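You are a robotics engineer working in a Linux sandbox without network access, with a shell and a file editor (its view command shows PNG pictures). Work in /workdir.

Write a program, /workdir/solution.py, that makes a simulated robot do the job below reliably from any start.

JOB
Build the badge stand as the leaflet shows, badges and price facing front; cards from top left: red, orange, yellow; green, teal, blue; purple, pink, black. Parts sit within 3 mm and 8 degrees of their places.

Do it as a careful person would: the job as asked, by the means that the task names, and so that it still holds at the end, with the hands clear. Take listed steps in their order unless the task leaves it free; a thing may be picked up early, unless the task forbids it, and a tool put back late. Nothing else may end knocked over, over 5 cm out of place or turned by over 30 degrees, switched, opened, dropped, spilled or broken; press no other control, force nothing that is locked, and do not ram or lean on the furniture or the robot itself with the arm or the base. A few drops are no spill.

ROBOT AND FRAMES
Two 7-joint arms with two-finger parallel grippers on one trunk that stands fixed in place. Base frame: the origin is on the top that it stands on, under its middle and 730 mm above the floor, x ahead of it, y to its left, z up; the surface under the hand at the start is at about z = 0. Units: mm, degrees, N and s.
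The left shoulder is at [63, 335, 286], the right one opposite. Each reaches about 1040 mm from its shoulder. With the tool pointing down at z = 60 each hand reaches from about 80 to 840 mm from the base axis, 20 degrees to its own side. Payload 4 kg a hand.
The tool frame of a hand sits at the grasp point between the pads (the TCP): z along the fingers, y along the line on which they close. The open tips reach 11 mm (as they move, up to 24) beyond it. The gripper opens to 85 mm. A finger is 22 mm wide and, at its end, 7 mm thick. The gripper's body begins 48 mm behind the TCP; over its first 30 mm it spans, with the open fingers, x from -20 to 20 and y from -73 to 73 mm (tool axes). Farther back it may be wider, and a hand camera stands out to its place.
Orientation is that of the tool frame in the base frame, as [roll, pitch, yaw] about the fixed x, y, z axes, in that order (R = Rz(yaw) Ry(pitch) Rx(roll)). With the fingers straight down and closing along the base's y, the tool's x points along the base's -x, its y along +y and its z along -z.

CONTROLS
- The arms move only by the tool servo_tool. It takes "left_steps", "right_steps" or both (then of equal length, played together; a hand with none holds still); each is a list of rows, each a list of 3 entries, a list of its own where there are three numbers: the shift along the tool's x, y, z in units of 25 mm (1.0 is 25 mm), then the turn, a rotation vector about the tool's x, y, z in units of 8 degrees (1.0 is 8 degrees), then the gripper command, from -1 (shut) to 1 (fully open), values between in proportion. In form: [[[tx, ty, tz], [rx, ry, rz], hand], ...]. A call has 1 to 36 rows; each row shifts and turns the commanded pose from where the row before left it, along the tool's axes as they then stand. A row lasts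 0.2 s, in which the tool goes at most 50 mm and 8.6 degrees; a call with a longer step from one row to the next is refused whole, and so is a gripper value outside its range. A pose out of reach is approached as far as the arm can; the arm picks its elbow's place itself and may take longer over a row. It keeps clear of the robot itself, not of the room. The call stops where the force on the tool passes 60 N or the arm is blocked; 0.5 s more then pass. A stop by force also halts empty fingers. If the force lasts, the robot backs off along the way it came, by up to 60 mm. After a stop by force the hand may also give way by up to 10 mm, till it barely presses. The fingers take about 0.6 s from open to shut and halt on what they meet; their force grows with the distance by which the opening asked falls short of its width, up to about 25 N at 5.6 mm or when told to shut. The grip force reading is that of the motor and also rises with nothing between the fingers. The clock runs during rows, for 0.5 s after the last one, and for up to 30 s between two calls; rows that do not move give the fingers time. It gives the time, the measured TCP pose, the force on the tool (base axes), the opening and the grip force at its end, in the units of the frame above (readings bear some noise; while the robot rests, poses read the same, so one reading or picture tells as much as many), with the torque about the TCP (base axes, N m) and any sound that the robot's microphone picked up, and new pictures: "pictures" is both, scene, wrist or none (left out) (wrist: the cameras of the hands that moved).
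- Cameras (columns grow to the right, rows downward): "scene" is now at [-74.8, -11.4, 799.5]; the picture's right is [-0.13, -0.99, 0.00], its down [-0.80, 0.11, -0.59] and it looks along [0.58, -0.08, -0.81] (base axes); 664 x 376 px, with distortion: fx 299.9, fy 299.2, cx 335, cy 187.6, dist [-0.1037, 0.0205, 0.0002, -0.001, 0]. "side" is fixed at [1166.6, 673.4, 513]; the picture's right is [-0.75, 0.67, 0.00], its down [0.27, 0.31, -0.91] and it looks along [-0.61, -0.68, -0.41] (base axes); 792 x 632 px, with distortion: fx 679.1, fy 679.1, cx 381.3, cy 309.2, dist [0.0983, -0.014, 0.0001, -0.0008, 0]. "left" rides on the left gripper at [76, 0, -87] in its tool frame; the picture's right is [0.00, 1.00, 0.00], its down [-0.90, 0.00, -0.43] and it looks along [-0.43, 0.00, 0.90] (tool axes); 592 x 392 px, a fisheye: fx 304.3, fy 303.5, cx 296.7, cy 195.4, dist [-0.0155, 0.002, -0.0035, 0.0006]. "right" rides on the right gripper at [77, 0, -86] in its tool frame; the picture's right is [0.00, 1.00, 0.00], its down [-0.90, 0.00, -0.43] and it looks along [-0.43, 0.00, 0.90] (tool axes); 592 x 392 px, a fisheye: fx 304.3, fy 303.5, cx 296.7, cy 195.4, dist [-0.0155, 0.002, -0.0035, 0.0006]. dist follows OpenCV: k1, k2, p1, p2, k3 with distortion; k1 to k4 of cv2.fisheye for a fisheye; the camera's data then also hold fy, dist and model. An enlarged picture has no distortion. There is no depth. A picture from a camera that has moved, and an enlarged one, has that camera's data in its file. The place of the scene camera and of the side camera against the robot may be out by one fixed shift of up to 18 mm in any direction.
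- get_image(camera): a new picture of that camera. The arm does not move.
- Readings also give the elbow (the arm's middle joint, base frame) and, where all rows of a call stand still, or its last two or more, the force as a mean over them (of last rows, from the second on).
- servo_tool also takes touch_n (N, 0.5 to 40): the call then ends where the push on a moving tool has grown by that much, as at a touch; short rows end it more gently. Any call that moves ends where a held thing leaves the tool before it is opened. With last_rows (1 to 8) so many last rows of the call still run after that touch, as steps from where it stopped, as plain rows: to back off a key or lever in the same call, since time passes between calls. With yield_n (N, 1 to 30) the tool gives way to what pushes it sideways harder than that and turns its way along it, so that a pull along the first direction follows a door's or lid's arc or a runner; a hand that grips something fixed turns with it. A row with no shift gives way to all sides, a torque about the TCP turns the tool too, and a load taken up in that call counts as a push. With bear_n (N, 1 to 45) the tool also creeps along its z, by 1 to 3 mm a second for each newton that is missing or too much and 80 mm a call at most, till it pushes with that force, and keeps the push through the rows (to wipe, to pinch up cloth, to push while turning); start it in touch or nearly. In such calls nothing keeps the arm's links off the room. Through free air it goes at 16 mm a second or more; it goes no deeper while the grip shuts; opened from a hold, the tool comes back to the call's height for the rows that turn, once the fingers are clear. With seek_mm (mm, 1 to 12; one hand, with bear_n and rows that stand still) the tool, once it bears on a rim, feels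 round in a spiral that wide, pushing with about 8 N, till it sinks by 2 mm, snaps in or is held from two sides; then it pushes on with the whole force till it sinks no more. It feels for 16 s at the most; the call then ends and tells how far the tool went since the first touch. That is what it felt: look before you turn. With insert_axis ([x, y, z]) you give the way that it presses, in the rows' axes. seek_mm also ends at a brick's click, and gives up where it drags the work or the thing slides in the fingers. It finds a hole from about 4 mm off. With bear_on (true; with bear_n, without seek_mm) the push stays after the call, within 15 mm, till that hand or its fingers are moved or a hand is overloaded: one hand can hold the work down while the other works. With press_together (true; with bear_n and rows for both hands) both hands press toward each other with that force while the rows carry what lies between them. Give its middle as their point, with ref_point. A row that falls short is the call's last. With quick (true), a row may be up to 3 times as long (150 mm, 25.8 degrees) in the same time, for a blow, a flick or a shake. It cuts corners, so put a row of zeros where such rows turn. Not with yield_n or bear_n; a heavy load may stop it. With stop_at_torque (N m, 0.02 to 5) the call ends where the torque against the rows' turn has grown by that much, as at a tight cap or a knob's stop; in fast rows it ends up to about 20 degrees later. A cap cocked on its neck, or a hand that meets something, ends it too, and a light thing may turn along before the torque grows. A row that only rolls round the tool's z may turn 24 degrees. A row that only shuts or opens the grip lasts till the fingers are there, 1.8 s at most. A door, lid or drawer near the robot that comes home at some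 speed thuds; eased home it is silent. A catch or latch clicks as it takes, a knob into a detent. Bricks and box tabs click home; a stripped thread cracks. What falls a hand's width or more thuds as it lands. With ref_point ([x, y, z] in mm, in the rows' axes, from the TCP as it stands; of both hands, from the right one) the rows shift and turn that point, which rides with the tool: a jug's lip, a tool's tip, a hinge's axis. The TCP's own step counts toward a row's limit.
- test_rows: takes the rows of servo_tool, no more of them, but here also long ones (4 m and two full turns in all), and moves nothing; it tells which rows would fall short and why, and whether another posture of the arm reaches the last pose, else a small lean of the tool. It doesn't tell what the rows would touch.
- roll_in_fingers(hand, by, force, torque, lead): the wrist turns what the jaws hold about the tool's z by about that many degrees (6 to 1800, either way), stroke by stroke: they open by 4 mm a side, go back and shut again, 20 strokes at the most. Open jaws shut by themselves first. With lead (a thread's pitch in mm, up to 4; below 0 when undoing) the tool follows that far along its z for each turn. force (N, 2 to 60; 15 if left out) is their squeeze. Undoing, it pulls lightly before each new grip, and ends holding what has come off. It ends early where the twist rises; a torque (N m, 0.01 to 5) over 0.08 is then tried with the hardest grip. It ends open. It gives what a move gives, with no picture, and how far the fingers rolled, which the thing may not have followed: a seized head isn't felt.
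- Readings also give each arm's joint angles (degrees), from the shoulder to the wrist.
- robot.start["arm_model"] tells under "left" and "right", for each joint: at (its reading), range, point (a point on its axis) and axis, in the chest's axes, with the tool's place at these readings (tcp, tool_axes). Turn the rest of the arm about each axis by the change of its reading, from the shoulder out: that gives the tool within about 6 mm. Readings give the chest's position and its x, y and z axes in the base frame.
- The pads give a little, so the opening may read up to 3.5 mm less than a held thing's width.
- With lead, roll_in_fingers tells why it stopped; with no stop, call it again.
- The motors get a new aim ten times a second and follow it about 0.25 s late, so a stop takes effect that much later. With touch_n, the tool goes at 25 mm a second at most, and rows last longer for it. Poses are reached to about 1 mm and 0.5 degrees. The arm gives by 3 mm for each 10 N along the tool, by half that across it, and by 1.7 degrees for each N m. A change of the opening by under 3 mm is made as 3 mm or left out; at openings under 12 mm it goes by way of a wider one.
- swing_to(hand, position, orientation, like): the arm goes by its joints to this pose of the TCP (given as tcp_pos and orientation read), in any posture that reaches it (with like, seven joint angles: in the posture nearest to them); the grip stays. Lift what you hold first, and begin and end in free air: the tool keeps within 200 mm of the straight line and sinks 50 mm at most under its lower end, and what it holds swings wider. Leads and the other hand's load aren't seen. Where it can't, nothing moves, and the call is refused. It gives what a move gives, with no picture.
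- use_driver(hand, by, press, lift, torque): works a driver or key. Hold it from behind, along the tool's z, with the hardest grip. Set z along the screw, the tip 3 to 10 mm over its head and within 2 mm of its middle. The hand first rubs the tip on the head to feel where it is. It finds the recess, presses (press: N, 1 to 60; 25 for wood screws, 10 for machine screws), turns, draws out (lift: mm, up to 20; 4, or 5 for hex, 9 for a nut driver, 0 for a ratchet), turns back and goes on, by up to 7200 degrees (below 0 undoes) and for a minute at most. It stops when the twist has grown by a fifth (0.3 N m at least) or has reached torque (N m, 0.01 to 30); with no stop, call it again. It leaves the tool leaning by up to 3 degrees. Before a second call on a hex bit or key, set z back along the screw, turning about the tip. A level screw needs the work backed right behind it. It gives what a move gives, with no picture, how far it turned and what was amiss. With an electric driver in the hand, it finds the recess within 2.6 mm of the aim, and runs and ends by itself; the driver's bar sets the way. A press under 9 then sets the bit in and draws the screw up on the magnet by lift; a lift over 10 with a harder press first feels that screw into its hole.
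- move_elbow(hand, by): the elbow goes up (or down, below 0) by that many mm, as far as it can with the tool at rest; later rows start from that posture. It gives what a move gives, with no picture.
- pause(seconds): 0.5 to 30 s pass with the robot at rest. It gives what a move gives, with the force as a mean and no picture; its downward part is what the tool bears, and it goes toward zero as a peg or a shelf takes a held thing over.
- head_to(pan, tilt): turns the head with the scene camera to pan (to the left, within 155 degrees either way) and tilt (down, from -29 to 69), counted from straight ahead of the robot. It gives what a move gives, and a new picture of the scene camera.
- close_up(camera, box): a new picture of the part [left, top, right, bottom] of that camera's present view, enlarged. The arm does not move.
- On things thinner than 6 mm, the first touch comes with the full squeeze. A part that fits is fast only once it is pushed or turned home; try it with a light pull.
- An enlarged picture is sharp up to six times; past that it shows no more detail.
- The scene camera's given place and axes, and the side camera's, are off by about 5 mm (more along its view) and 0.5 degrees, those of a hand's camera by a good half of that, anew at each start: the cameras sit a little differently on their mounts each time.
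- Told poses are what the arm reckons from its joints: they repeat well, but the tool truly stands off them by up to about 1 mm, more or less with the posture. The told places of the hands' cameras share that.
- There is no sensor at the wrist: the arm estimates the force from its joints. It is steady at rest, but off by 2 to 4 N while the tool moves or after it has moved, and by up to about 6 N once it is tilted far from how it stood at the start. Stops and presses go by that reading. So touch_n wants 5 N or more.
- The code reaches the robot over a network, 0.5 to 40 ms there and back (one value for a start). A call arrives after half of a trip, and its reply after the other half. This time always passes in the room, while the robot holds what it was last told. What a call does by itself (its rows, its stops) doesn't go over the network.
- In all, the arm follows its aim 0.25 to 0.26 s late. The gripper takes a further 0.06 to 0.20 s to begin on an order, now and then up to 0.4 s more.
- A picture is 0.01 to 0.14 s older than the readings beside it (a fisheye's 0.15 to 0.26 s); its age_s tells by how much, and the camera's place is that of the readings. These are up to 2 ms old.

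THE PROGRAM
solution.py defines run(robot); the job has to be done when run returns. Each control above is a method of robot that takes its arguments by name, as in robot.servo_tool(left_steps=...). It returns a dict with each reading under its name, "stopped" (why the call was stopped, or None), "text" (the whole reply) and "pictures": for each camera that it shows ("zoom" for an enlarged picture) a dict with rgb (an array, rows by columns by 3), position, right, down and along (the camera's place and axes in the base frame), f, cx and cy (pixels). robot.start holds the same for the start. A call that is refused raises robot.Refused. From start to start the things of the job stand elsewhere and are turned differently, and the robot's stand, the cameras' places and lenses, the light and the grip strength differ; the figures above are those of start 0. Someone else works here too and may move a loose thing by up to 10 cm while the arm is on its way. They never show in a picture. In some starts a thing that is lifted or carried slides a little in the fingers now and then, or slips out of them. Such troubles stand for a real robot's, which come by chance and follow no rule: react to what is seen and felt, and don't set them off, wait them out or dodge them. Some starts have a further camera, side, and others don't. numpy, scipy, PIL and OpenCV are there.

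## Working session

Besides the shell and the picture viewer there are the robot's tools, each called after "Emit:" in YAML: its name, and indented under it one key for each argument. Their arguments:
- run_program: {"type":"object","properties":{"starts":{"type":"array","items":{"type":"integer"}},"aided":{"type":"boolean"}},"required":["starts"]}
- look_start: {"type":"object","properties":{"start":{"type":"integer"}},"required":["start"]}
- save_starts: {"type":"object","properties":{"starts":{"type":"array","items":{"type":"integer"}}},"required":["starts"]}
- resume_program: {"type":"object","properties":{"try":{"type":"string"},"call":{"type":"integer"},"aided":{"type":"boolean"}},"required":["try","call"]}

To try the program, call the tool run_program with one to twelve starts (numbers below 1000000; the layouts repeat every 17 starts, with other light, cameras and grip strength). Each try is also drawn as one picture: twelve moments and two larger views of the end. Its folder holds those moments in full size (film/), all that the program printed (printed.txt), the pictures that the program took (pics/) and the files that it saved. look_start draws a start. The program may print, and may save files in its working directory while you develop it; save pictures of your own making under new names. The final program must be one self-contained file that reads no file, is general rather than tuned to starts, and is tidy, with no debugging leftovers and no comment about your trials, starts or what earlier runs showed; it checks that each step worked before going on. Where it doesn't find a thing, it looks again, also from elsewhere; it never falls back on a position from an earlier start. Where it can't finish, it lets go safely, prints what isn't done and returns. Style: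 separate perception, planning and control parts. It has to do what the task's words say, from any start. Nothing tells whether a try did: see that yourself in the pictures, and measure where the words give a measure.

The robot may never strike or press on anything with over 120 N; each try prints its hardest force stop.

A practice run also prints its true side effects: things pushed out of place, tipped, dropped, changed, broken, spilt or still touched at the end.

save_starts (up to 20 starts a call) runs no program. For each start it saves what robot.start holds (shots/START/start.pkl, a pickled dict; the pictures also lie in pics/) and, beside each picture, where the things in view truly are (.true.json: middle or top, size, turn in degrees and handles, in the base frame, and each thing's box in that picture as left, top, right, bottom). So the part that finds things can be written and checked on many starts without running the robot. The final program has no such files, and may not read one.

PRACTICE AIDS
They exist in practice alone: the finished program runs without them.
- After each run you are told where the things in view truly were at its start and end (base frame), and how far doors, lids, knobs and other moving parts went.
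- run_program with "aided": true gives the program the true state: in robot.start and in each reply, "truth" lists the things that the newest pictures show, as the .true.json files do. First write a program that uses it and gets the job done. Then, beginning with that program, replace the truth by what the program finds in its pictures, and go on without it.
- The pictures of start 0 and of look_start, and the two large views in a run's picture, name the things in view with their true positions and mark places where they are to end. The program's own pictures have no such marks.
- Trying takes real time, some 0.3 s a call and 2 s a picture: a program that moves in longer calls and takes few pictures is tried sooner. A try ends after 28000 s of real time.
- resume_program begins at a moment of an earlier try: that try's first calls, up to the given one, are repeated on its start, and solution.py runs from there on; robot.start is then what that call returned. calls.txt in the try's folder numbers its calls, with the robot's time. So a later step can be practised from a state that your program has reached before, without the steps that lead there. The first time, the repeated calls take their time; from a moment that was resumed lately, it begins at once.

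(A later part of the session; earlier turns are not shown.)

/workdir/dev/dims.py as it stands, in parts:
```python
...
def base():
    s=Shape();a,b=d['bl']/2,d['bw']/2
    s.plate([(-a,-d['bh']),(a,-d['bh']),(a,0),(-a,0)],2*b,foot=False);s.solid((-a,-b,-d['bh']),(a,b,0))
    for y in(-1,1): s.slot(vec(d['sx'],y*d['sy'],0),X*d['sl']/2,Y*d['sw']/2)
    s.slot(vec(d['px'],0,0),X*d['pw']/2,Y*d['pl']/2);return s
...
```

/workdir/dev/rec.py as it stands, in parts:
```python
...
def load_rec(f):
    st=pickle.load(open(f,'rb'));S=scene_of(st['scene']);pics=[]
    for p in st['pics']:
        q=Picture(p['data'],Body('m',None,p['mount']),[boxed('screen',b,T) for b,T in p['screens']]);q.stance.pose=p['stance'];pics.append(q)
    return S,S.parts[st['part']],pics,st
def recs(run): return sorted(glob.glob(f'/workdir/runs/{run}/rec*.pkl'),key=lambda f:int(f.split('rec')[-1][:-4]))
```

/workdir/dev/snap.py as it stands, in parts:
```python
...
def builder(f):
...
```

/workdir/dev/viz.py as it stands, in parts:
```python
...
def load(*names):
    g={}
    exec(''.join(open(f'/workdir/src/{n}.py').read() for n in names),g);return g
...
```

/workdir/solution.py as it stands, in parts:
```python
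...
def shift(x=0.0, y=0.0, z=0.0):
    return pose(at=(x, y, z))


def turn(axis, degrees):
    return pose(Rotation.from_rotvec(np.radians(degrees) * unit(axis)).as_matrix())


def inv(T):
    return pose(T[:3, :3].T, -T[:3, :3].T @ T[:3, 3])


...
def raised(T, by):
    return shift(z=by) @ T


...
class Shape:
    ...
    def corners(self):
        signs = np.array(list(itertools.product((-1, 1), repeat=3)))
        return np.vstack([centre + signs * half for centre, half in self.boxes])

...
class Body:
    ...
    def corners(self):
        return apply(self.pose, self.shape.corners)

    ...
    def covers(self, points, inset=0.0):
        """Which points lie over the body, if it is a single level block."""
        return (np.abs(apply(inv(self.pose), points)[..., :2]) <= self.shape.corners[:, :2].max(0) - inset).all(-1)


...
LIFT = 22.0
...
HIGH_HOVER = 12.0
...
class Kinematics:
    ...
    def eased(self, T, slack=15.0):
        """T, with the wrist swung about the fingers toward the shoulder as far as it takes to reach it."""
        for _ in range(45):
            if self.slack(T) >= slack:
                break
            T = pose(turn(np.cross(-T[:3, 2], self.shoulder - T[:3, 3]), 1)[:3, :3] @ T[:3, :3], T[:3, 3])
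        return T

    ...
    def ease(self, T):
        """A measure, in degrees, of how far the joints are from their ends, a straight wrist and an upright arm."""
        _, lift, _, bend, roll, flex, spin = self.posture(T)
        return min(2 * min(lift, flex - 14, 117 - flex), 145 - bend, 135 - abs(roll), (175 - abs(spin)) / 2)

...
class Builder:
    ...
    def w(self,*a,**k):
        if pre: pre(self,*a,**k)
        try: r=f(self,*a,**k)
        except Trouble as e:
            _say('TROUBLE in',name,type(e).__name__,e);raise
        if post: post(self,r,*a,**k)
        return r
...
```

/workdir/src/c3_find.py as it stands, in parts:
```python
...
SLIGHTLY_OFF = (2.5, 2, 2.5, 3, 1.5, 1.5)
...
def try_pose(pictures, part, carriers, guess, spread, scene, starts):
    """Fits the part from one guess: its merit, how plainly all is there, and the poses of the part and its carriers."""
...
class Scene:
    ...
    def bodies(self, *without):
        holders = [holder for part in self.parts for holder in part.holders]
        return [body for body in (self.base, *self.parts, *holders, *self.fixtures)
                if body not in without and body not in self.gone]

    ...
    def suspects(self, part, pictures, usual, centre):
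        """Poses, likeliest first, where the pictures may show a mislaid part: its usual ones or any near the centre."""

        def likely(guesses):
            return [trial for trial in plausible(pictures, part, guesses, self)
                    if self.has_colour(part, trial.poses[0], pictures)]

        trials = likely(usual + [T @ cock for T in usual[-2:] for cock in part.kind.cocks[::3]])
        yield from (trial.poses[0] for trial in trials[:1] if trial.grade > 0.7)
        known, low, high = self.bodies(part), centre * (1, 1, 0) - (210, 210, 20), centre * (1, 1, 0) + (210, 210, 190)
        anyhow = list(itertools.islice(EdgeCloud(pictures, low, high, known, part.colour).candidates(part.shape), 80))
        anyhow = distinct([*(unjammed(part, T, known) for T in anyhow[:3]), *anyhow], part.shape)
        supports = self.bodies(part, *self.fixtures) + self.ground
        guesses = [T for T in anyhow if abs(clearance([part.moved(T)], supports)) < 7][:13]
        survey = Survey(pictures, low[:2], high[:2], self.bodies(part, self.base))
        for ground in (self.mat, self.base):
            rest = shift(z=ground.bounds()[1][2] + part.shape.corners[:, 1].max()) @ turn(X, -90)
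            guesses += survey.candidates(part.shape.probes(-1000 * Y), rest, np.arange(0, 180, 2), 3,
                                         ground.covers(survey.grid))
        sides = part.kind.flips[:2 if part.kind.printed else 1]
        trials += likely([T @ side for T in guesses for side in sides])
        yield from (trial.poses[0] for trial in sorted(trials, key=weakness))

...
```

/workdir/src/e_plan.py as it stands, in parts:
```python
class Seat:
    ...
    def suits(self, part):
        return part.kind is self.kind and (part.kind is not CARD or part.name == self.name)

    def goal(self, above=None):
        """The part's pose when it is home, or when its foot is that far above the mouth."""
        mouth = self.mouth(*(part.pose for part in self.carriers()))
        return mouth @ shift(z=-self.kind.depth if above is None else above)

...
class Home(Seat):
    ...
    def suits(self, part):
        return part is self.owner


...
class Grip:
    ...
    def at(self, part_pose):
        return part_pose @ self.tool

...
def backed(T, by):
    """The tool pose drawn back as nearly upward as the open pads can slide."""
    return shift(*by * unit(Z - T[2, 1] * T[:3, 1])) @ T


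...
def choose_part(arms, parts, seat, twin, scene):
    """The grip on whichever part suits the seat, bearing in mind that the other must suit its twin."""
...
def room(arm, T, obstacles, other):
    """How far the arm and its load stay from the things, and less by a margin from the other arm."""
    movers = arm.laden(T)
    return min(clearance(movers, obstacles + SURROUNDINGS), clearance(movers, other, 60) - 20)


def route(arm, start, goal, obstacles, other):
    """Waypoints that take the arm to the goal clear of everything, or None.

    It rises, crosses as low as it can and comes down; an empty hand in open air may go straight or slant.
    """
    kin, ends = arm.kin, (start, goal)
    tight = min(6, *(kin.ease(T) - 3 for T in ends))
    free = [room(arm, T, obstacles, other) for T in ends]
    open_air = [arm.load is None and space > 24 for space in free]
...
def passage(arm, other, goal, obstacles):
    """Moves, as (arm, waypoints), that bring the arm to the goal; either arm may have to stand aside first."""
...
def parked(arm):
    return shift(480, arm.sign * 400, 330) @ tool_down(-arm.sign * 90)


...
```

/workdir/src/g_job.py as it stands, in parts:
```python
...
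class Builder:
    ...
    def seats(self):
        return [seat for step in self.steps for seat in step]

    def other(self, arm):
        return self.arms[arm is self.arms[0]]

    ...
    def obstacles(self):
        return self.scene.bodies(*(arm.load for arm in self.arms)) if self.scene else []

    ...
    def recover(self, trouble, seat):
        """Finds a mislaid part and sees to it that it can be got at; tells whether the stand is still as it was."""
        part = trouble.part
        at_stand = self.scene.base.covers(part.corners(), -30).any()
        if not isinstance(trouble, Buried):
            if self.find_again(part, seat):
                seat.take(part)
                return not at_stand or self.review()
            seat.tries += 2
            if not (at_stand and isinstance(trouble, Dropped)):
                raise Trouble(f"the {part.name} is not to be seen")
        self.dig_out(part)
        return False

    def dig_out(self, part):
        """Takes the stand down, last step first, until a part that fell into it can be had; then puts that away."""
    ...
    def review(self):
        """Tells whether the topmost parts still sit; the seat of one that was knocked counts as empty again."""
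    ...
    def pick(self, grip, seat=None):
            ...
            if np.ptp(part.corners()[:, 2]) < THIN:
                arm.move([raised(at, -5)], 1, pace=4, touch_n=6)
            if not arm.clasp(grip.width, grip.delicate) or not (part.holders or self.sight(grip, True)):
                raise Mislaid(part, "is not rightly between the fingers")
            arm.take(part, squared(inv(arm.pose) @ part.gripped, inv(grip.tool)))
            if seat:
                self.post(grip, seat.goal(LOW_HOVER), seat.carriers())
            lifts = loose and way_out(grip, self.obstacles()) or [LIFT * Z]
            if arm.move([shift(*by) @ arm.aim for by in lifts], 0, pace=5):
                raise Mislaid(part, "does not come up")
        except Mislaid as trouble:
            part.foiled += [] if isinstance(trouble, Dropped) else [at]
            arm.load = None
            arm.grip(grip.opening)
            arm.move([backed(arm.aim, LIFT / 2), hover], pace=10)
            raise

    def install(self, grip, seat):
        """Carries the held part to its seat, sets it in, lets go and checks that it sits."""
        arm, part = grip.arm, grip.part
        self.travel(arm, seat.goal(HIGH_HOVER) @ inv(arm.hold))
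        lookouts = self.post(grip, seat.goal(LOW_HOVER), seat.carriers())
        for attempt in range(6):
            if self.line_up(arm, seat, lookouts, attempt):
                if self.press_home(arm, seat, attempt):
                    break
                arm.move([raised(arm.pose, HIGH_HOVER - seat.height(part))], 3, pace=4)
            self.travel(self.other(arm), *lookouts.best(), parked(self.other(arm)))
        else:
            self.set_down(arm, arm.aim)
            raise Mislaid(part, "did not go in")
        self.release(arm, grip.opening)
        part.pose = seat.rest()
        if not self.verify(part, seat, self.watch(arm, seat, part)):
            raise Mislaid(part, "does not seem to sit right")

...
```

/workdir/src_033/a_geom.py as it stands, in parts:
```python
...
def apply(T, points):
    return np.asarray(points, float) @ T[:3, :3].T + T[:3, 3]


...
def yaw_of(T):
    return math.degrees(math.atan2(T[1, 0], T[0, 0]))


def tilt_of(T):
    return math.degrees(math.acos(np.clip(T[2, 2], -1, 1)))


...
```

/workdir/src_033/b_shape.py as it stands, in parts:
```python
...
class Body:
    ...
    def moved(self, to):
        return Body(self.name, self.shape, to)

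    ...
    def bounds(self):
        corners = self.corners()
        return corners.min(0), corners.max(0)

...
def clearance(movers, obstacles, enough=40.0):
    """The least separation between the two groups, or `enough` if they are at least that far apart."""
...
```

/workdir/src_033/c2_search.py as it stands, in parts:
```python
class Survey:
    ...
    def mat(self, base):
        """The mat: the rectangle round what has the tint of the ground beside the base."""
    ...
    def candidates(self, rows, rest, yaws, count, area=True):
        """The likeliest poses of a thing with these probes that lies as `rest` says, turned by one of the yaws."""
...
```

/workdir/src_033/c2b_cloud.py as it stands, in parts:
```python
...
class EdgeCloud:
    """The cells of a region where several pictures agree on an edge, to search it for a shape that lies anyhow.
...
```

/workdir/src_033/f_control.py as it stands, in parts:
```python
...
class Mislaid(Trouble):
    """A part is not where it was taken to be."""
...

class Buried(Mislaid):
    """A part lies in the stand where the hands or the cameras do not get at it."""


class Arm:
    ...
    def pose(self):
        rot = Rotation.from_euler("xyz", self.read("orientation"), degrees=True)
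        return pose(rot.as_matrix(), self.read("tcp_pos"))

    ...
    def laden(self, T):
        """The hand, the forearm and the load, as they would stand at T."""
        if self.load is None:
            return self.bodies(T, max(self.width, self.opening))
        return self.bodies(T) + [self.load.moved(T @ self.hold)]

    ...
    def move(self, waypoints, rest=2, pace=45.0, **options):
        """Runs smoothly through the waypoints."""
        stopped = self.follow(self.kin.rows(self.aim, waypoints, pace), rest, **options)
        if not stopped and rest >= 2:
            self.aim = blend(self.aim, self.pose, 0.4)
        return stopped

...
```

View /workdir/runs/034_start100/film.png

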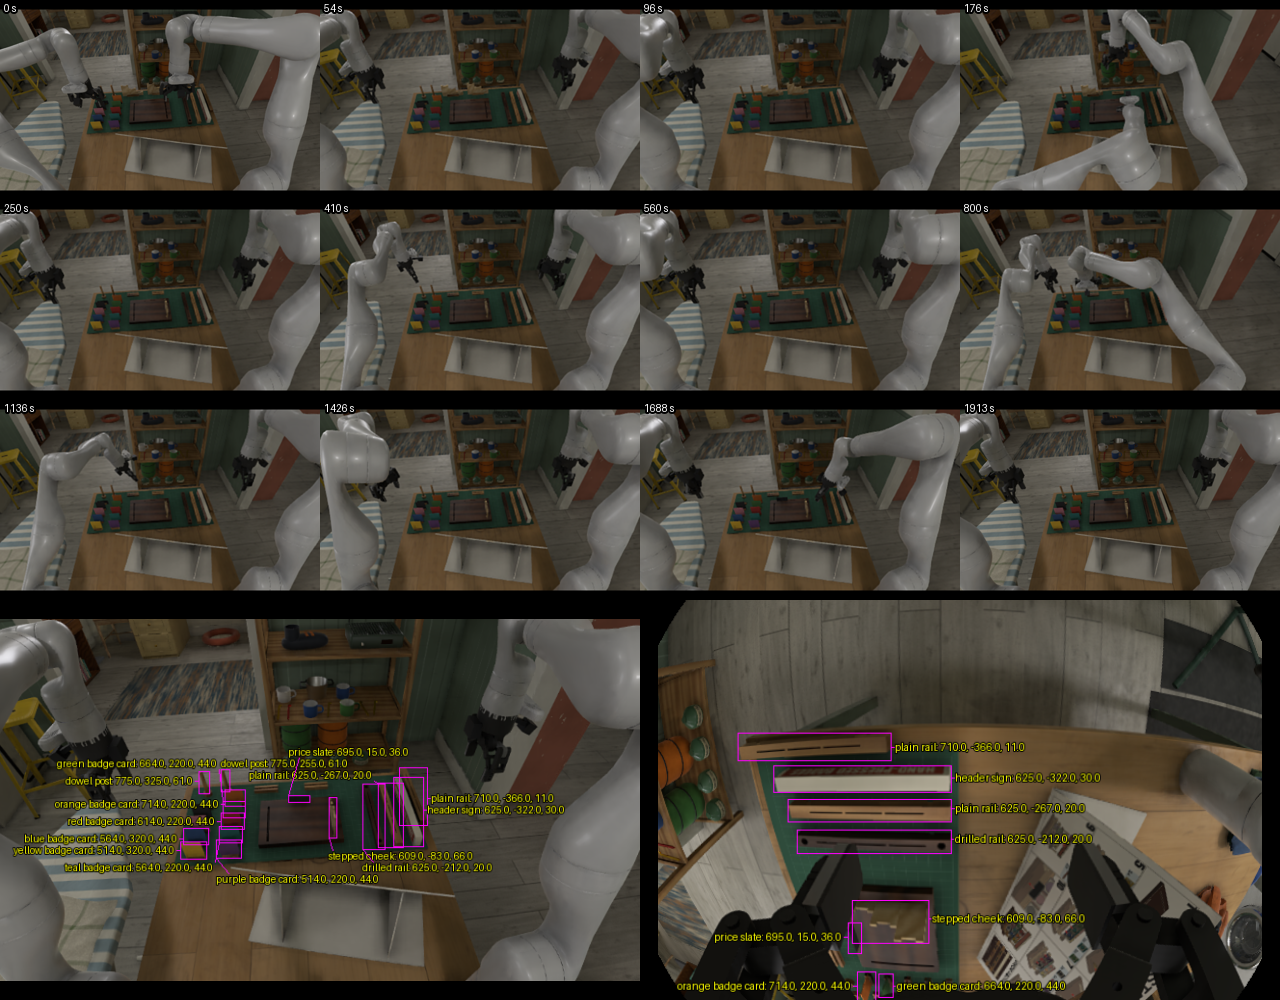

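```bash
cd /workdir && n=$(grep -n "DROP header" runs/034_start110/trace.txt | cut -d: -f1); tail -n +$((n-12)) runs/034_start110/trace.txt | grep -v -E "fit[0-9]|ELBOW|out of reach|plausible|wayup" | cut -c1-210 | head -95
```

```text
[563 t=1100]    err True 3 [0.53 0.28 3.75 0.43 0.01 0.21]
[564 t=1104]   pressed 0 True [  0.03  -0.59 -15.96  -0.17  -0.09  -0.29] F [ 0.4 -1.8  3.3]
[569 t=1109]    err True 2 [ -0.08  -0.02 -15.05  -0.01  -0.09   0.01]
[569 t=1109] DONE right dowel [-0.08 -0.02  0.95 -0.01 -0.09  0.01] TRUE dowel post [514.0, 128.0, 160.0] yaw 90.0 tilt 0 z [108.0, 212.0]
[569 t=1109] SEAT header
[569 t=1109]  pick right [ 575.04 -323.47    9.97] tool [ 0.    0.   40.28] lean 1 w 22.0 open 37.0
[582 t=1137]   held w 21.8 f 26.5 J [ 10.  43.  15.  91. -13.  48.  10.]
[583 t=1142]  DROP header [524.   -43.04 264.36]
[584 t=1143]  LOOKING for header [523.97 -43.   243.36] lost584
[672 t=1491]   NOREACH left 1
[675 t=1532]   SWING left [-10.  16.   0.  83.   0.  81. -80.] [ -9.  16.   0.  83.   0.  81. -81.]
[675 t=1532]   NOREACH left 1
[679 t=1541]   NOREACH left 1
[683 t=1553]   SWING left [ -9.  16.   1.  83.  -0.  81. -80.] [ -9.  17.   0.  83.  -0.  81. -81.]
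[683 t=1553]   NOREACH left 1
[690 t=1566]  UNSEEN header [524.   -43.04 264.36] x [0.26 0.96 0.  ] z [ 0. -0.  1.] TRUE header sign [517.0, 6.0, 187.0] yaw -106.0 tilt 43 z [94.0, 281.0]
[690 t=1566] DIG header
[690 t=1566] HOME dowel
[690 t=1566]  pick left [514.81 127.55 107.79] tool [ 0.   0.  98.5] lean 0 w 12 open 27.0
[698 t=1626]   held w 11.8 f 27.3 J [ 10.  31. -22.  82.  12.  70. -34.]
[702 t=1632]    err True 2 [ 0.46  0.08 12.13  0.16 -0.14  0.2 ]
[707 t=1637]    err True 3 [ 0.63  0.94  4.4   0.14 -0.09  0.2 ]
[708 t=1641]   pressed 0 True [  0.06   0.14 -15.1    0.14   0.01   0.2 ] F [-1.7 -0.5  3.9]
[713 t=1646]    err True 2 [ -0.01   0.15 -15.57   0.07   0.1   -0.  ]
[713 t=1646] DONE dowel [-0.01  0.15  0.43  0.07  0.1  -0.  ] TRUE dowel post [725.0, 255.0, 61.0] yaw 90.0 tilt 0 z [9.0, 113.0]
[713 t=1646] DONE dowel [-0.01  0.15  0.43  0.07  0.1  -0.  ] TRUE dowel post [725.0, 255.0, 61.0] yaw 90.0 tilt 0 z [9.0, 113.0]
[713 t=1646] DONE dowel [-0.01  0.15  0.43  0.07  0.1  -0.  ] TRUE dowel post [725.0, 255.0, 61.0] yaw 90.0 tilt 0 z [9.0, 113.0]
[713 t=1646] HOME dowel
[713 t=1646]  pick left [ 513.5  -100.5   108.01] tool [ 0.   0.  98.5] lean 0 w 12 open 27.0
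[720 t=1661]   held w 11.5 f 26.6 J [ 37.  49. -19.  47.  14.  85. -50.]
[725 t=1674]    err False 2 [ 0.82 -0.56 11.46  0.1   0.1  -0.1 ]
[730 t=1688]    err False 3 [ 0.82 -0.56 11.46  0.1   0.1  -0.1 ]
[735 t=1701]    err False 2 [ 0.82 -0.56 11.46  0.1   0.1  -0.1 ]
[742 t=1716]    err False 4 [ 0.82 -0.56 11.46  0.1   0.1  -0.1 ]
[746 t=1729]    err False 2 [ 0.82 -0.56 11.46  0.1   0.1  -0.1 ]
[752 t=1734]    err False 4 [ 0.82 -0.56 11.46  0.1   0.1  -0.1 ]
[756 t=1747]    err False 2 [ 0.82 -0.56 11.46  0.1   0.1  -0.1 ]
[763 t=1761]    err False 4 [ 0.82 -0.56 11.46  0.1   0.1  -0.1 ]
[766 t=1765]    err False 2 [ 0.82 -0.56 11.46  0.1   0.1  -0.1 ]
[773 t=1775]    err False 4 [ 0.82 -0.56 11.46  0.1   0.1  -0.1 ]
[776 t=1778]    err False 2 [ 0.82 -0.56 11.46  0.1   0.1  -0.1 ]
[784 t=1802]    err False 4 [ 0.82 -0.56 11.46  0.1   0.1  -0.1 ]
[786 t=1814]  SETDOWN
[790 t=1836]   call left stop: stopped in row 6 (left hand): the force on the tool changed  pos [ 459.3 -210.   107.7] F [0.7 0.7 2.3] w 11.5
[793 t=1840] TROUBLE in install Mislaid the dowel did not go in
[793 t=1840]  LOOKING for dowel [ 459.64 -210.42   10.16] lost793
[797 t=1853]   NOREACH left 1
[802 t=1866]   SWING left [ -8.  16.   2.  83.  -0.  81. -80.] [ -9.  17.   0.  83.   0.  81. -81.]
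[802 t=1866]   NOREACH left 1
[825 t=1946]  FOUND dowel [ 458.96 -152.96   15.67] x [-0.  0. -1.] z [-0.01  1.    0.  ] TRUE dowel post [459.0, -152.0, 15.0] yaw 1.0 tilt 90 z [8.0, 22.0]
[825 t=1946]  RESCUE
[825 t=1946]  pick right [ 459.59 -204.96   15.6 ] tool [-19.   0.  42.] lean 0 w 12 open 27.0
[836 t=1976]   held w 11.5 f 26.7 J [ 36.  38.  20. 109. -20.  37. -94.]
[840 t=1984]    err True 2 [-125.35 -560.42   69.92  -23.34   23.75   87.63]
[845 t=1993]   HANDED True left [ 0.   0.  98.5] [ 0.  0. -1.] w 11.5 F [-0.4  1.5 -0.7]
[850 t=2006]    err True 2 [ 0.16 -0.54 13.72  0.34  0.2  -0.  ]
[856 t=2022]    err True 3 [ 0.33  0.29  4.15  0.29  0.14 -0.  ]
[857 t=2027]   pressed 0 True [  0.33  -0.96 -15.54  -0.21   0.14   0.  ] F [ 1.2 -0.5  2. ]
[862 t=2031]    err True 2 [  0.22  -0.43 -15.45   0.1   -0.05   0.  ]
[862 t=2031] DONE dowel [ 0.22 -0.43  0.55  0.1  -0.05  0.  ] TRUE dowel post [725.0, 324.0, 61.0] yaw -78.0 tilt 0 z [9.0, 113.0]
[862 t=2031] DONE dowel [ 0.22 -0.43  0.55  0.1  -0.05  0.  ] TRUE dowel post [725.0, 324.0, 61.0] yaw -78.0 tilt 0 z [9.0, 113.0]
[862 t=2031] DONE dowel [ 0.22 -0.43  0.55  0.1  -0.05  0.  ] TRUE dowel post [725.0, 324.0, 61.0] yaw -78.0 tilt 0 z [9.0, 113.0]
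[862 t=2031]  LOOKING for header [523.97 -43.   243.36] lost862
[897 t=2159]  FOUND header [447.02  49.17  30.24] x [-0.09  1.   -0.  ] z [ 0.01 -0.   -1.  ] TRUE header sign [447.0, 50.0, 30.0] yaw -85.0 tilt 180 z [9.0, 51.0]
[897 t=2159] HOME header
[897 t=2159]  RESCUE
[897 t=2159]  pick left [446.91  49.18  51.24] tool [115.18   0.     9.14] lean 15 w 22.0 open 37.0
[909 t=2190]   held w 21.8 f 26.7 J [ 19.  33.   8. 119. -40.  30. -71.]
[912 t=2206]   NOREACH right 1
[916 t=2215]    err True 2 [  4.78 148.08 149.1   83.31 -60.86  48.18]
[921 t=2225]   HANDED True right [ 8.14 -0.   42.53] [-0.5   0.   -0.87] w 21.8 F [ 3.5 -2.5  4.5]
[925 t=2233]    err True 2 [-0.61 -0.69 10.62 -0.02  0.67 -0.05]
[930 t=2243]    err True 3 [-0.37  0.1   3.34 -0.29  0.11 -0.04]
[931 t=2248]   pressed 0 True [ -0.67  -0.21 -15.76   0.23   0.11  -0.04] F [ 0.6 -1.4  1.4]
[936 t=2252]    err True 2 [ -0.42  -0.95 -16.72  -0.56  -0.02   0.01]
[936 t=2252] DONE header [-0.42 -0.95 -0.72 -0.56 -0.02  0.01] TRUE header sign [575.0, -323.0, 30.0] yaw 180.0 tilt 0 z [9.0, 51.0]
[936 t=2252] DONE header [-0.42 -0.95 -0.72 -0.56 -0.02  0.01] TRUE header sign [575.0, -323.0, 30.0] yaw 180.0 tilt 0 z [9.0, 51.0]
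[936 t=2252] DONE header [-0.42 -0.95 -0.72 -0.56 -0.02  0.01] TRUE header sign [575.0, -323.0, 30.0] yaw 180.0 tilt 0 z [9.0, 51.0]
[936 t=2252] DUG header
[936 t=2252] DONE header None 
[936 t=2252] SEAT left dowel
[936 t=2252]  pick left [725.42 323.48   9.01] tool [ 0.   0.  98.5] lean 0 w 12 open 27.0
[943 t=2271]   held w 11.5 f 27.1 J [  5.  58.  14.  44. -12.  78.   5.]
[944 t=2272]  DROP dowel [726.07 323.78  98.49]
[945 t=2274]  LOOKING for dowel [726.52 323.87  46.49] lost945
[971 t=2332]  FOUND dowel [725.3  323.46  60.86] x [-0.98  0.19 -0.  ] z [-0.  0.  1.] TRUE dowel post [725.0, 325.0, 61.0] yaw -80.0 tilt 0 z [9.0, 113.0]
[971 t=2332]  pick left [725.31 323.45   8.86] tool [ 0.   0.  98.5] lean 0 w 12 open 27.0
[977 t=2346]   held w 11.8 f 26.8 J [ 1. 58.  3. 44. -2. 78. 12.]
[980 t=2352]    err False 2 [-0.34  0.25 12.89  0.09  0.09 -0.17]
[985 t=2359]    err False 3 [-0.34  0.25 12.89  0.09  0.09 -0.17]
[988 t=2363]    err True 2 [ 0.32  2.23 12.92  0.16 -0.19 -0.57]
[995 t=2370]    err False 4 [-1.73  0.04  7.72  0.16  0.31 -0.08]
[998 t=2375]    err False 2 [-1.73  0.04  7.72  0.16  0.31 -0.08]
[1005 t=2381]    err False 4 [-1.73  0.04  7.72  0.16  0.31 -0.08]
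[1008 t=2385]    err False 2 [-1.73  0.04  7.72  0.16  0.31 -0.08]
```

```bash
cd /workdir && cat > /tmp/t5.py <<'E'
import sys;sys.path.insert(0,'/workdir/dev');from snap import *
for r in ('034_start100/seat00_45','034_start101/'+sorted(glob.glob('/workdir/runs/034_start101/seat00*'))[0].split('/')[-1][:-4]):
    B,st=builder(r);print(B.scene.mat.bounds(),yaw_of(B.scene.mat.pose))
E
python3 /tmp/t5.py; grep -h -A3 -E "TROUBLE in (reach|install|pick) Dropped" runs/03[24]_*/trace.txt runs/033_*/trace.txt | grep LOOKING | cut -c1-90; grep -h "ALARM2" runs/034_*/trace.txt | cut -c1-120
```

```text
(array([ 486., -352.,    0.]), array([812., 382.,   9.])) 89.99999999999999
(array([ 436., -264.,    0.]), array([762., 384.,   9.])) 89.99999999999999
[326 t=576]  LOOKING for purple card [459.86 219.74  22.4 ] lost326
[429 t=792]  LOOKING for dowel [645.11 150.11 215.55] lost429
[231 t=418]  LOOKING for orange card [659.59 220.23  23.51] lost231
[324 t=566]  LOOKING for blue card [510.48 320.88  22.57] lost324
[359 t=664]  LOOKING for blue card [510.64 321.52  89.9 ] lost359
[78 t=218]  LOOKING for cheek [783.29 123.39 129.99] lost78
[485 t=1683]  LOOKING for price slate [696.7   66.79 100.83] lost485
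[413 t=860]  LOOKING for teal card [521.14 170.91 205.82] lost413
[831 t=1841]  LOOKING for dowel [663.04 190.57 214.71] lost831
[533 t=1078]  LOOKING for blue card [ 612.05 -162.27  235.05] lost533
[529 t=1056]  LOOKING for dowel [728.72 253.62 154.93] lost529
[877 t=2018]  LOOKING for black card [ 569.57 -202.8   166.01] lost877
[259 t=797]  LOOKING for cheek [726.13 124.03  88.67] lost259
[150 t=382]  LOOKING for plain rail [ 577.22 -262.33   21.69] lost150
[881 t=2119]  ALARM2 take was True [ 0.39  0.02 -0.09  0.26 -0.02  0.17]
[982 t=2327]  ALARM2 take was True [ 0.39 -0.38 -0.02  0.14 -0.1   0.01]
[559 t=1169]  ALARM2 take was True [  0.77   0.17   1.61  -0.39   0.45 174.32]
[664 t=1421]  ALARM2 take was True [ 0.17  0.69  0.57  0.37 -0.    0.13]
[114 t=265]  ALARM2 take was True [-0.21  0.24 -0.    0.04  0.01  0.01]
[400 t=878]  ALARM2 take was True [ 0.75 -0.18  0.06  0.11 -0.09  0.13]
[492 t=966]  ALARM2 take was True [  -0.34    0.17    1.24    0.46   -0.7  -174.53]
[924 t=2124]  ALARM2 take was True [-0.13 -0.    1.08  0.24 -0.14  0.27]
[1043 t=2388]  ALARM2 take was True [ 0.08  0.76 -0.61  0.07 -0.05 -0.06]
[193 t=387]  ALARM2 take was True [-0.67  0.81  0.29  0.2   0.    0.13]
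[347 t=830]  ALARM2 take was True [-0.35  0.11  0.08  0.17 -0.09  0.04]
[514 t=1194]  ALARM2 take was True [ 0.22  0.75 -0.14  0.64 -0.11  0.18]
[971 t=2157]  ALARM2 take was True [ 0.28 -0.69  0.56  0.49 -0.05 -0.1 ]
[96 t=249]  ALARM2 take was True [ 0.52  0.34  0.09 -0.01 -0.11  0.02]
[178 t=403]  ALARM2 take was True [ 0.6   0.09  0.24 -0.06 -0.18  0.04]
[370 t=804]  ALARM2 take was True [-0.47 -0.29  0.19  0.07 -0.11  0.08]
[1109 t=2286]  ALARM2 take was True [  0.21   1.09   1.81  -0.12  -0.3  121.91]
[188 t=390]  ALARM2 take was True [-0.53  0.73  0.13  0.28  0.03  0.11]
[726 t=1561]  ALARM2 take was True [-0.85 -0.32  0.81  0.13  0.06 -0.13]
[509 t=972]  ALARM2 take was True [   0.29    0.7     1.06    0.32   -0.12 -149.37]
[439 t=874]  ALARM2 take was True [-0.44  0.56  0.69 -0.2  -0.08 -0.09]
[660 t=1373]  ALARM2 take was True [-0.09 -0.21  0.46  0.09 -0.01  0.19]
```

```bash
cd /workdir && cat src/c2b_cloud.py | sed -n 17,125p; ls runs/034_start110/rec* | head; cat > /tmp/t6.py <<'E'
import sys,re,time;sys.path.insert(0,'/workdir/dev');from rec import *
f=[f for f in recs('034_start110') if 584<int(f.split('rec')[-1][:-4])<690][0];print(f)
S,p,pics,st=load_rec(f)
ims=[cv2.resize(np.asarray(q['data']['rgb'])[...,::-1],(420,320)) for q in st['pics'][:6]]
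cv2.imwrite('/tmp/m.png',np.vstack([np.hstack(ims[:3]),np.hstack(ims[3:6])]))
print(st['region'],[ (k,v['centre']) for k,v in st['truth'].items() if 'centre' in v and ('head' in k or 'drill' in k or 'red' in k)])
E
python3 /tmp/t6.py
```

```text
class EdgeCloud:
    """The cells of a region where several pictures agree on an edge, to search it for a shape that lies anyhow.

    If the thing's colour is known, edges that do not border on that colour count for little.
    """

    CELL = 2.5

    def __init__(self, pictures, low, high, known, colour):
        self.low = low
        axes = [np.arange(a, b, self.CELL, dtype=np.float32) for a, b in zip(low, high)]
        grid = np.stack(np.meshgrid(*axes, indexing="ij"), -1)
        fields = [self.new_edges(picture, known, colour) for picture in pictures]
        busy = sum(np.abs(self.look_up(picture, field, grid)) for picture, field in zip(pictures, fields)) > 1.9
        self.points = grid[busy].astype(float)
        self.runs, self.strengths = self.agreement(pictures, fields)
        self.cells = np.zeros((*busy.shape, 3), np.float32)
        self.cells[busy] = self.runs * self.strengths[:, None] ** (1 / 8)
        self.cells = np.pad(self.cells, ((0, 1), (0, 1), (0, 1), (0, 0)))

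    @staticmethod
    def new_edges(picture, known, colour):
        """The edges that no known thing accounts for: their strength, with twice their normal's angle as the phase."""
        plain = [kind.shape for kind in (BASE, CHEEK, RAIL, DRILLED)]
        field = Survey.edge_field(picture, [body for body in known if body.shape not in plain])
        uu, uv, vv, new = np.moveaxis(field, -1, 0).copy()
        for body in known:
            cv2.polylines(new, np.stack(Probes(picture, body, known).ends, 1).round().astype(np.int32), False, 0, 4)
        if colour is not None:
            new *= 0.4 + 0.6 * ndimage.maximum_filter(ndimage.minimum_filter(resembles(picture.rgb + 3, colour), 2), 9)
        steepness = (uu + vv) / (1.001 - uu - vv) + 1e-6
        crest = (steepness / ndimage.maximum_filter(steepness, 5)) ** 0.25
        return np.pad(new * crest * (uu - vv + 2j * uv), ((0, 1), (0, 1)))

    @staticmethod
    def look_up(picture, field, points):
        u, v = np.moveaxis(np.clip(picture.project(points).round(), -1, picture.size).astype(int), -1, 0)
        return field[v, u]

    def agreement(self, pictures, fields):
        """For each point the direction of the edge that most pictures see there, and how surely they do."""
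        normals, weights = [], []
        for picture, field in zip(pictures, fields):
            edge, uv = self.look_up(picture, field, self.points), picture.project(self.points)
            across = np.stack([np.cos(np.angle(edge) / 2), np.sin(np.angle(edge) / 2)], 1)
            normals.append(unit(np.stack([((picture.project(self.points + axis) - uv) * across).sum(1)
                                          for axis in (X, Y, Z)], 1)))
            weights.append(np.abs(edge))
        runs, votes = np.zeros_like(self.points), np.zeros(len(self.points))
        for a, b in itertools.combinations(normals, 2):
            run = unit(np.cross(a, b))
            vote = sum(w * np.exp(-((n * run).sum(1) / 0.15) ** 2) for n, w in zip(normals, weights))
            runs[vote > votes], votes = run[vote > votes], np.maximum(vote, votes)
        return runs, np.clip((votes - 1.5) / 3, 0, 1)

    def lines(self, count):
        """The plainest straight edges, as pairs of end points; each is grown from the strongest cell that is left."""
        points, runs, weights = (a[self.strengths > 0.2] for a in (self.points, self.runs, self.strengths))
        lines = []
        while len(lines) < 5 * count and weights.any():
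            near = np.arange(len(points)) == weights.argmax()
            middle, run = points[near][0], runs[near][0]
            for reach in (12, 30, 70, 300):
                along = (points - middle) @ run
                aside = np.linalg.norm(points - middle - np.outer(along, run), axis=1)
                inside = (aside < 3.6) & (np.abs(runs @ run) > 0.95) & (np.abs(along) < reach) & (weights > 0)
                stops = np.sort([-1e3, 0, 1e3, *along[inside]])
                breaks = np.flatnonzero(np.diff(stops) > 12)
                start, end = stops[breaks[stops[breaks] < 0][-1] + 1], stops[breaks[stops[breaks] >= 0][0]]
                if end - start < min(reach, 16):
                    break
                near |= inside & (along >= start) & (along <= end)
                middle = np.average(points[near], 0, weights[near])
                run = np.linalg.svd((points[near] - middle) * weights[near, None], full_matrices=False)[2][0]
            along = (points - middle) @ run
            along = np.clip(along, along[near].min(), along[near].max())
            lines.append((weights[near].sum(), middle + along.min() * run, middle + along.max() * run))
            aside = np.linalg.norm(points - middle - np.outer(along, run), axis=1)
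            weights[near | (aside < 7) & (np.abs(runs @ run) > 0.9)] = 0
        return [line[1:] for line in sorted(lines, key=lambda line: -line[0])[:count]]

    def scores(self, poses, points, runs):
        """How well edges through these points, both the level and the upright ones, show at each pose."""
        R = poses[:, :3, :3].transpose(0, 2, 1).astype(np.float32)
        cells = np.rint((points.astype(np.float32) @ R + (poses[:, None, :3, 3] - self.low)) / self.CELL).astype(int)
        i, j, k = np.moveaxis(np.clip(cells, -1, np.array(self.cells.shape[:3]) - 1), -1, 0)
        shown = (self.cells[i, j, k] * (runs.astype(np.float32) @ R)).sum(-1) ** 8
        ways = [np.abs(runs @ axis) > 0.7 for axis in (X, Z)]
        return np.prod([shown[:, way].mean(1) + 0.1 for way in ways if way.any()], 0)

    def candidates(self, shape):
        """Poses, likeliest first: each of the shape's long edges is laid on each line, slid along it and rolled."""
        points, runs = shape.tracing
        found = []
        for line, edge, way in itertools.product(self.lines(60), shape.outline, (1, -1)):
            seen, length = (np.linalg.norm(b - a) for a, b in (line, edge))
            if 0.3 * length < seen < length + 25:
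                back, play = inv(spanning(*edge[::way])), abs(length - seen) / 2 + 3
                count = int(1.6 * np.linalg.norm(apply(back, points)[:, 1:], axis=1).max())
                rolls = np.tile(np.eye(4), (count, 1, 1))
                rolls[:, :3, :3] = Rotation.from_rotvec(np.outer(np.arange(count) * math.tau / count, X)).as_matrix()
                slides = np.array([shift(x) for x in np.arange(-play, play + 1, 3)])
                poses = (spanning(*line) @ slides[:, None] @ rolls @ back).reshape(-1, 4, 4)
                scores = self.scores(poses, points, runs)
                found.append((scores.max(), poses[scores.argmax()]))
        return distinct([T for _, T in sorted(found, key=lambda candidate: -candidate[0])], shape)


runs/034_start110/rec1057.pkl
runs/034_start110/rec1154.pkl
runs/034_start110/rec124.pkl
runs/034_start110/rec1252.pkl
runs/034_start110/rec1347.pkl
runs/034_start110/rec1443.pkl
runs/034_start110/rec1540.pkl
runs/034_start110/rec496.pkl
runs/034_start110/rec602.pkl
runs/034_start110/rec619.pkl
/workdir/runs/034_start110/rec602.pkl
[524.   -43.04 264.36] [('drilled rail', [513.0, 14.0, 113.0]), ('header sign', [517.0, 6.0, 187.0]), ('red badge card', [520.0, -48.0, 148.0])]
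```

View /tmp/m.png

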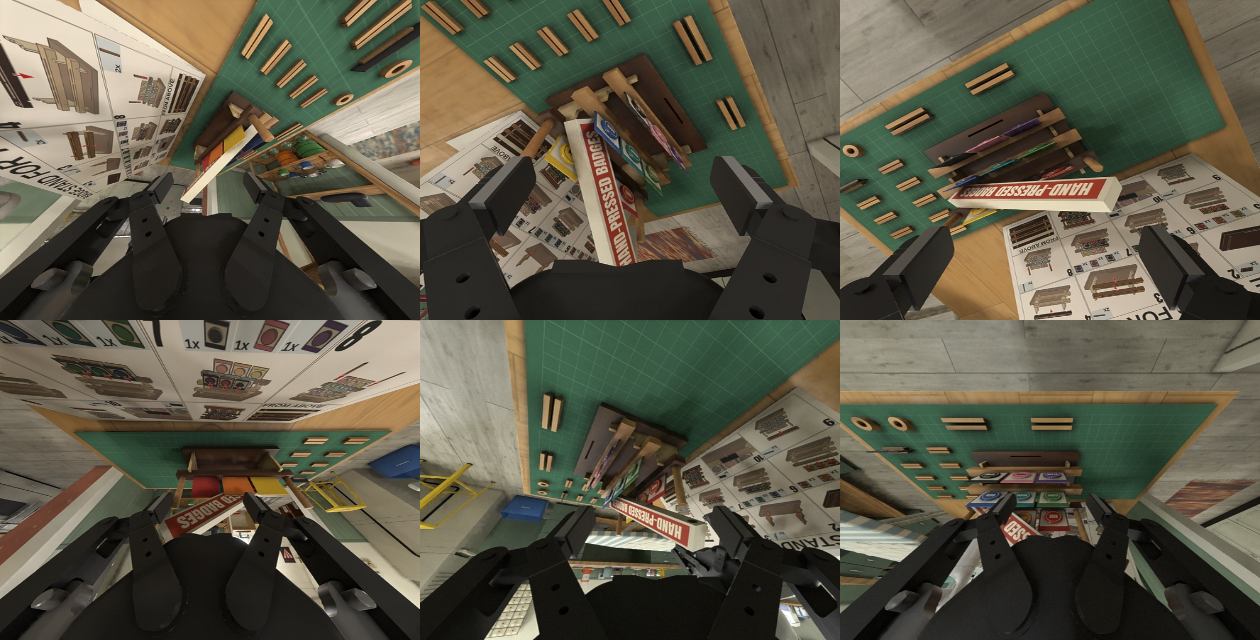

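```bash
cd /workdir && cat > /tmp/e.py <<'E'
import sys;sys.path.insert(0,'/workdir/dev');from ed import *
F='src/c3_find.py'
sub(F,'''        known, low, high = self.bodies(part), centre * (1, 1, 0) - (210, 210, 20), centre * (1, 1, 0) + (210, 210, 190)
''','''        known, top = self.bodies(part), np.clip(centre[2] + 35, 190, 300)
        low, high = centre * (1, 1, 0) - (210, 210, 20), centre * (1, 1, 0) + (210, 210, top)
''')
E
python3 /tmp/e.py; cat > /tmp/t6.py <<'E'
import sys,re,time;sys.path.insert(0,'/workdir/dev');from rec import *
for f in [f for f in recs('034_start110') if 584<int(f.split('rec')[-1][:-4])<690]:
    S,p,pics,st=load_rec(f);t=time.time()
    print(f,st['region'],len(pics),[(apply(T,p.kind.middle).round(),round(tilt_of(T))) for T in itertools.islice(S.suspects(p,pics,st['usual'],st['region']),3)],time.time()-t)
    c=st['region'];known=S.bodies(p)
    an=list(itertools.islice(EdgeCloud(pics,c*(1,1,0)-(210,210,20),c*(1,1,0)+(210,210,300),known,None).candidates(p.shape),80))
    sup=S.bodies(p,*S.fixtures)+S.ground
    for i,T in enumerate(an):
        m=apply(T,p.kind.middle)
        if np.linalg.norm(m-(517,6,187))<25:
            tr=try_pose(pics,p,(),T,SLIGHTLY_OFF,S,12);print('  ',i,m.round(),round(tilt_of(T)),round(clearance([p.moved(T)],sup),1),round(tr.merit),round(tr.grade,2),tr.shown,round(clearance([p.moved(tr.poses[0])],sup),1))
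E
python3 /tmp/t6.py
```

```text
/workdir/runs/034_start110/rec602.pkl [524.   -43.04 264.36] 7 [] 25.4475679397583
   2 [527.  19. 176.] 50 -12.4 38 0.44 793 -12.7
   4 [528.  21. 174.] 142 -18.5 44 0.41 884 -13.2
/workdir/runs/034_start110/rec619.pkl [ 576. -322.    9.] 7 [] 25.618541955947876
/workdir/runs/034_start110/rec634.pkl [524.   156.96 264.36] 7 [] 26.440906286239624
/workdir/runs/034_start110/rec654.pkl [ 524.   -243.04  264.36] 7 [] 26.351627111434937
/workdir/runs/034_start110/rec672.pkl [724.   -43.04 264.36] 7 [] 27.467118978500366
```

```bash
cd /workdir && cat > /tmp/e.py <<'E'
import sys;sys.path.insert(0,'/workdir/dev');from ed import *
F='src/c3_find.py'
sub(F,'''        known, top = self.bodies(part), np.clip(centre[2] + 35, 190, 300)
        low, high = centre * (1, 1, 0) - (210, 210, 20), centre * (1, 1, 0) + (210, 210, top)
''','''        known, low, high = self.bodies(part), centre * (1, 1, 0) - (210, 210, 20), centre * (1, 1, 0) + (210, 210, 190)
''')
P='src/e_plan.py'
sub(P,'''def route(arm''','''def drawing_in(arm, mat, obstacles, other):
    """Waypoints that take a load from the mat's rim, beside the table's edge, low over the mat to well inside it."""
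    (low, high), middle = mat.bounds(), arm.load.middle
    step = (np.clip(middle, low + 130, high - 130) - middle) * (1, 1, 0)
    for share, rise in () if mat.covers(middle, 50) else itertools.product((1, 0.8, 0.6), (10, 20, 30, 40)):
        way = [arm.kin.eased(shift(*s * share * step + rise * Z) @ arm.aim, 4) for s in np.linspace(0, 1, 7)]
        if all(arm.kin.ease(T) > 8 and room(arm, T, obstacles, other) > 12 for T in way):
            return [way[0], way[-1]]
    return []


def route(arm''')
C='src/f_control.py'
sub(C,'''class Buried(''','''class Balked(Mislaid):
    """A part would not go into its seat, so the stand may not be as it was."""


class Buried(''')
G='src/g_job.py'
sub(G,'''        at_stand = self.scene.base.covers(part.corners(), -30).any()
''','''        at_stand = isinstance(trouble, Balked) or self.scene.base.covers(part.corners(), -30).any()
''')
sub(G,'''        self.dig_out(part)
        return False
''','''        self.dig_out(part)
        self.review()
        return False
''')
sub(G,'''raise Mislaid(part, "did not go in")''','''raise Balked(part, "did not go in")''')
sub(G,'''            if arm.move([shift(*by) @ arm.aim for by in lifts], 0, pace=5):
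                raise Mislaid(part, "does not come up")
''','''            if arm.move([shift(*by) @ arm.aim for by in lifts], 0, pace=5):
                raise Mislaid(part, "does not come up")
''')
sub(G,'''            arm.move([backed(arm.aim, LIFT / 2), hover], pace=10)
            raise
''','''            arm.move([backed(arm.aim, LIFT / 2), hover], pace=10)
            raise
        arm.move(drawing_in(arm, self.scene.mat, self.obstacles(), self.other(arm).bodies()), 0, pace=20)
''')
E
python3 /tmp/e.py; dev/build.sh; awk 'length>120' solution.py; cat > /tmp/t7.py <<'E'
import sys,time;sys.path.insert(0,'/workdir/dev');from snap import *
for run in ('034_start100','034_start101','034_start109','032_start82','032_start78'):
  seen=set()
  for f in sorted(glob.glob(f'/workdir/runs/{run}/seat[0-9]*.pkl')):
    i=int(f.split('seat')[-1][:2])
    if i in seen or 6<i<13: continue
    seen.add(i)
    B,st=builder(f[14:-4]);seat=B.seats[i];built=[s.part for s in B.seats]
    parts=[p for p in B.scene.parts if seat.suits(p) and p not in built]
    twins=[e for e in B.seats if e is not seat and not e.part and any(map(e.suits,parts))]
    g=choose_part(B.arms,parts,seat,twins[0] if twins else None,B.scene)
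    if not g: continue
    arm,p=g.arm,g.part;p.pose=p.pose@turn(Z,g.spin);o=B.other(arm);o.aim=parked(o)
    arm.aim=raised(g.at(p.gripped),LIFT);arm.load=p;arm.hold=inv(g.tool);p.pose=arm.aim@arm.hold;arm.readings[arm.side+'_gripper_width']=g.width
    t=time.time();w=drawing_in(arm,B.scene.mat,B.obstacles(),o.laden(o.aim));dt=time.time()-t
    if not w and B.scene.mat.covers(p.middle,50): continue
    if w: arm.aim=w[-1]
    mv=passage(arm,o,seat.goal(HIGH_HOVER)@inv(arm.hold),B.obstacles())
    print(run[-3:],seat.name,p.pose[:3,3].round(),'way',[(T@arm.hold)[:3,3].round() for T in w],'then',mv and [(T@arm.hold)[:3,3].round() for T in mv[-1][1]],round(dt,2))
E
python3 /tmp/t7.py 2>&1 | sed 's/array//g'
```

```text
100 left cheek [774. -45.  31.] way [([774., -45.,  51.]), ([682., -45.,  51.])] then [([682., -45., 111.]), ([609., -83., 111.]), ([609., -83.,  41.])] 0.02
100 right cheek [783. 123. 152.] way [([785., 123., 162.]), ([684., 123., 162.])] then [([609., 113., 162.]), ([609., 113.,  41.])] 0.01
101 left cheek [725. -43.  31.] way [([725., -43.,  41.]), ([632., -43.,  41.])] then [([632., -43.,  61.]), ([560., -82.,  61.]), ([560., -82.,  41.])] 0.02
101 right cheek [724. 127.  31.] way [] then [([724., 127., 101.]), ([560., 114., 101.]), ([560., 114.,  41.])] 0.13
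101 middle rail [ 626. -262.   31.] way [([ 626., -262.,   51.]), ([ 626., -160.,   51.])] then [([ 626., -160.,  135.]), ([559.,  16., 135.]), ([559.,  16.,  95.])] 0.09
101 left dowel [724. 256.  31.] way [([724., 256.,  41.]), ([632., 254.,  41.])] then [([632., 254., 215.]), ([512., -98., 215.]), ([512., -98., 135.])] 0.01
101 right dowel [724. 326.  31.] way [([724., 326.,  61.]), ([632., 254.,  61.])] then [([632., 254., 155.]), ([512., 131., 155.]), ([512., 131., 135.])] 0.02
101 header [ 575. -321.   31.] way [([ 575., -321.,   51.]), ([ 575., -171.,   51.])] then [([ 575., -171.,  244.]), ([513.,  16., 244.]), ([513.,  16., 224.])] 0.07
109 left cheek [725. -45.  31.] way [([725., -45.,  41.]), ([634., -45.,  41.])] then [([634., -45.,  61.]), ([561., -84.,  61.]), ([561., -84.,  41.])] 0.02
109 right cheek [725. 125.  31.] way [] then [([727., 125., 101.]), ([560., 113., 101.]), ([560., 113.,  41.])] 0.12
109 low rail [448.  47.  31.] way [] then [([448.,  47., 145.]), ([607.,  15., 145.]), ([607.,  15.,  65.])] 0.06
109 left dowel [725. 254.  31.] way [([725., 254.,  41.]), ([634., 252.,  41.])] then [([634., 252., 215.]), ([ 515., -100.,  215.]), ([ 515., -100.,  135.])] 0.01
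109 right dowel [725. 325.  31.] way [([725., 325.,  61.]), ([634., 252.,  61.])] then [([634., 252., 155.]), ([514., 129., 155.]), ([514., 129., 135.])] 0.02
109 header [ 576. -322.   31.] way [([ 576., -322.,   41.]), ([ 576., -222.,   41.])] then [([ 576., -222.,  243.]), ([515.,  14., 243.]), ([515.,  14., 223.])] 0.01
t82 left cheek [675. -44.  31.] way [([675., -44.,  41.]), ([584., -44.,  41.])] then [([584., -44.,  61.]), ([511., -82.,  61.]), ([511., -82.,  41.])] 0.01
t82 right cheek [676. 126.  32.] way [] then [([676., 126., 101.]), ([511., 113., 101.]), ([511., 113.,  41.])] 0.1
t82 left dowel [676. 325.  32.] way [([676., 325.,  62.]), ([584., 254.,  62.])] then [([584., 254., 215.]), ([463., -98., 215.]), ([463., -98., 135.])] 0.03
t82 right dowel [675. 256.  31.] way [([675., 256.,  41.]), ([584., 254.,  41.])] then [([584., 254., 155.]), ([465., 130., 155.]), ([465., 130., 135.])] 0.01
t82 header [ 488. -351.   31.] way [([ 488., -351.,   41.]), ([ 518., -222.,   41.])] then [([ 518., -222.,  244.]), ([464.,  15., 244.]), ([464.,  15., 224.])] 0.01
t78 left cheek [726. -45.  31.] way [([726., -45.,  41.]), ([634., -45.,  41.])] then [([634., -45.,  61.]), ([561., -83.,  61.]), ([561., -83.,  41.])] 0.01
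t78 right cheek [725. 126.  31.] way [] then [([727., 125., 101.]), ([560., 113., 101.]), ([560., 113.,  41.])] 0.09
t78 left dowel [725. 325.  31.] way [([725., 325.,  61.]), ([634., 252.,  61.])] then [([634., 252., 215.]), ([ 516., -100.,  215.]), ([ 516., -100.,  135.])] 0.04
t78 right dowel [725. 256.  31.] way [([725., 256.,  41.]), ([634., 252.,  41.])] then [([634., 252., 155.]), ([513., 129., 155.]), ([513., 129., 135.])] 0.02
t78 header [ 576. -322.   32.] way [([ 576., -322.,   42.]), ([ 576., -222.,   42.])] then [([ 576., -222.,  243.]), ([515.,  14., 243.]), ([515.,  14., 223.])] 0.01
```

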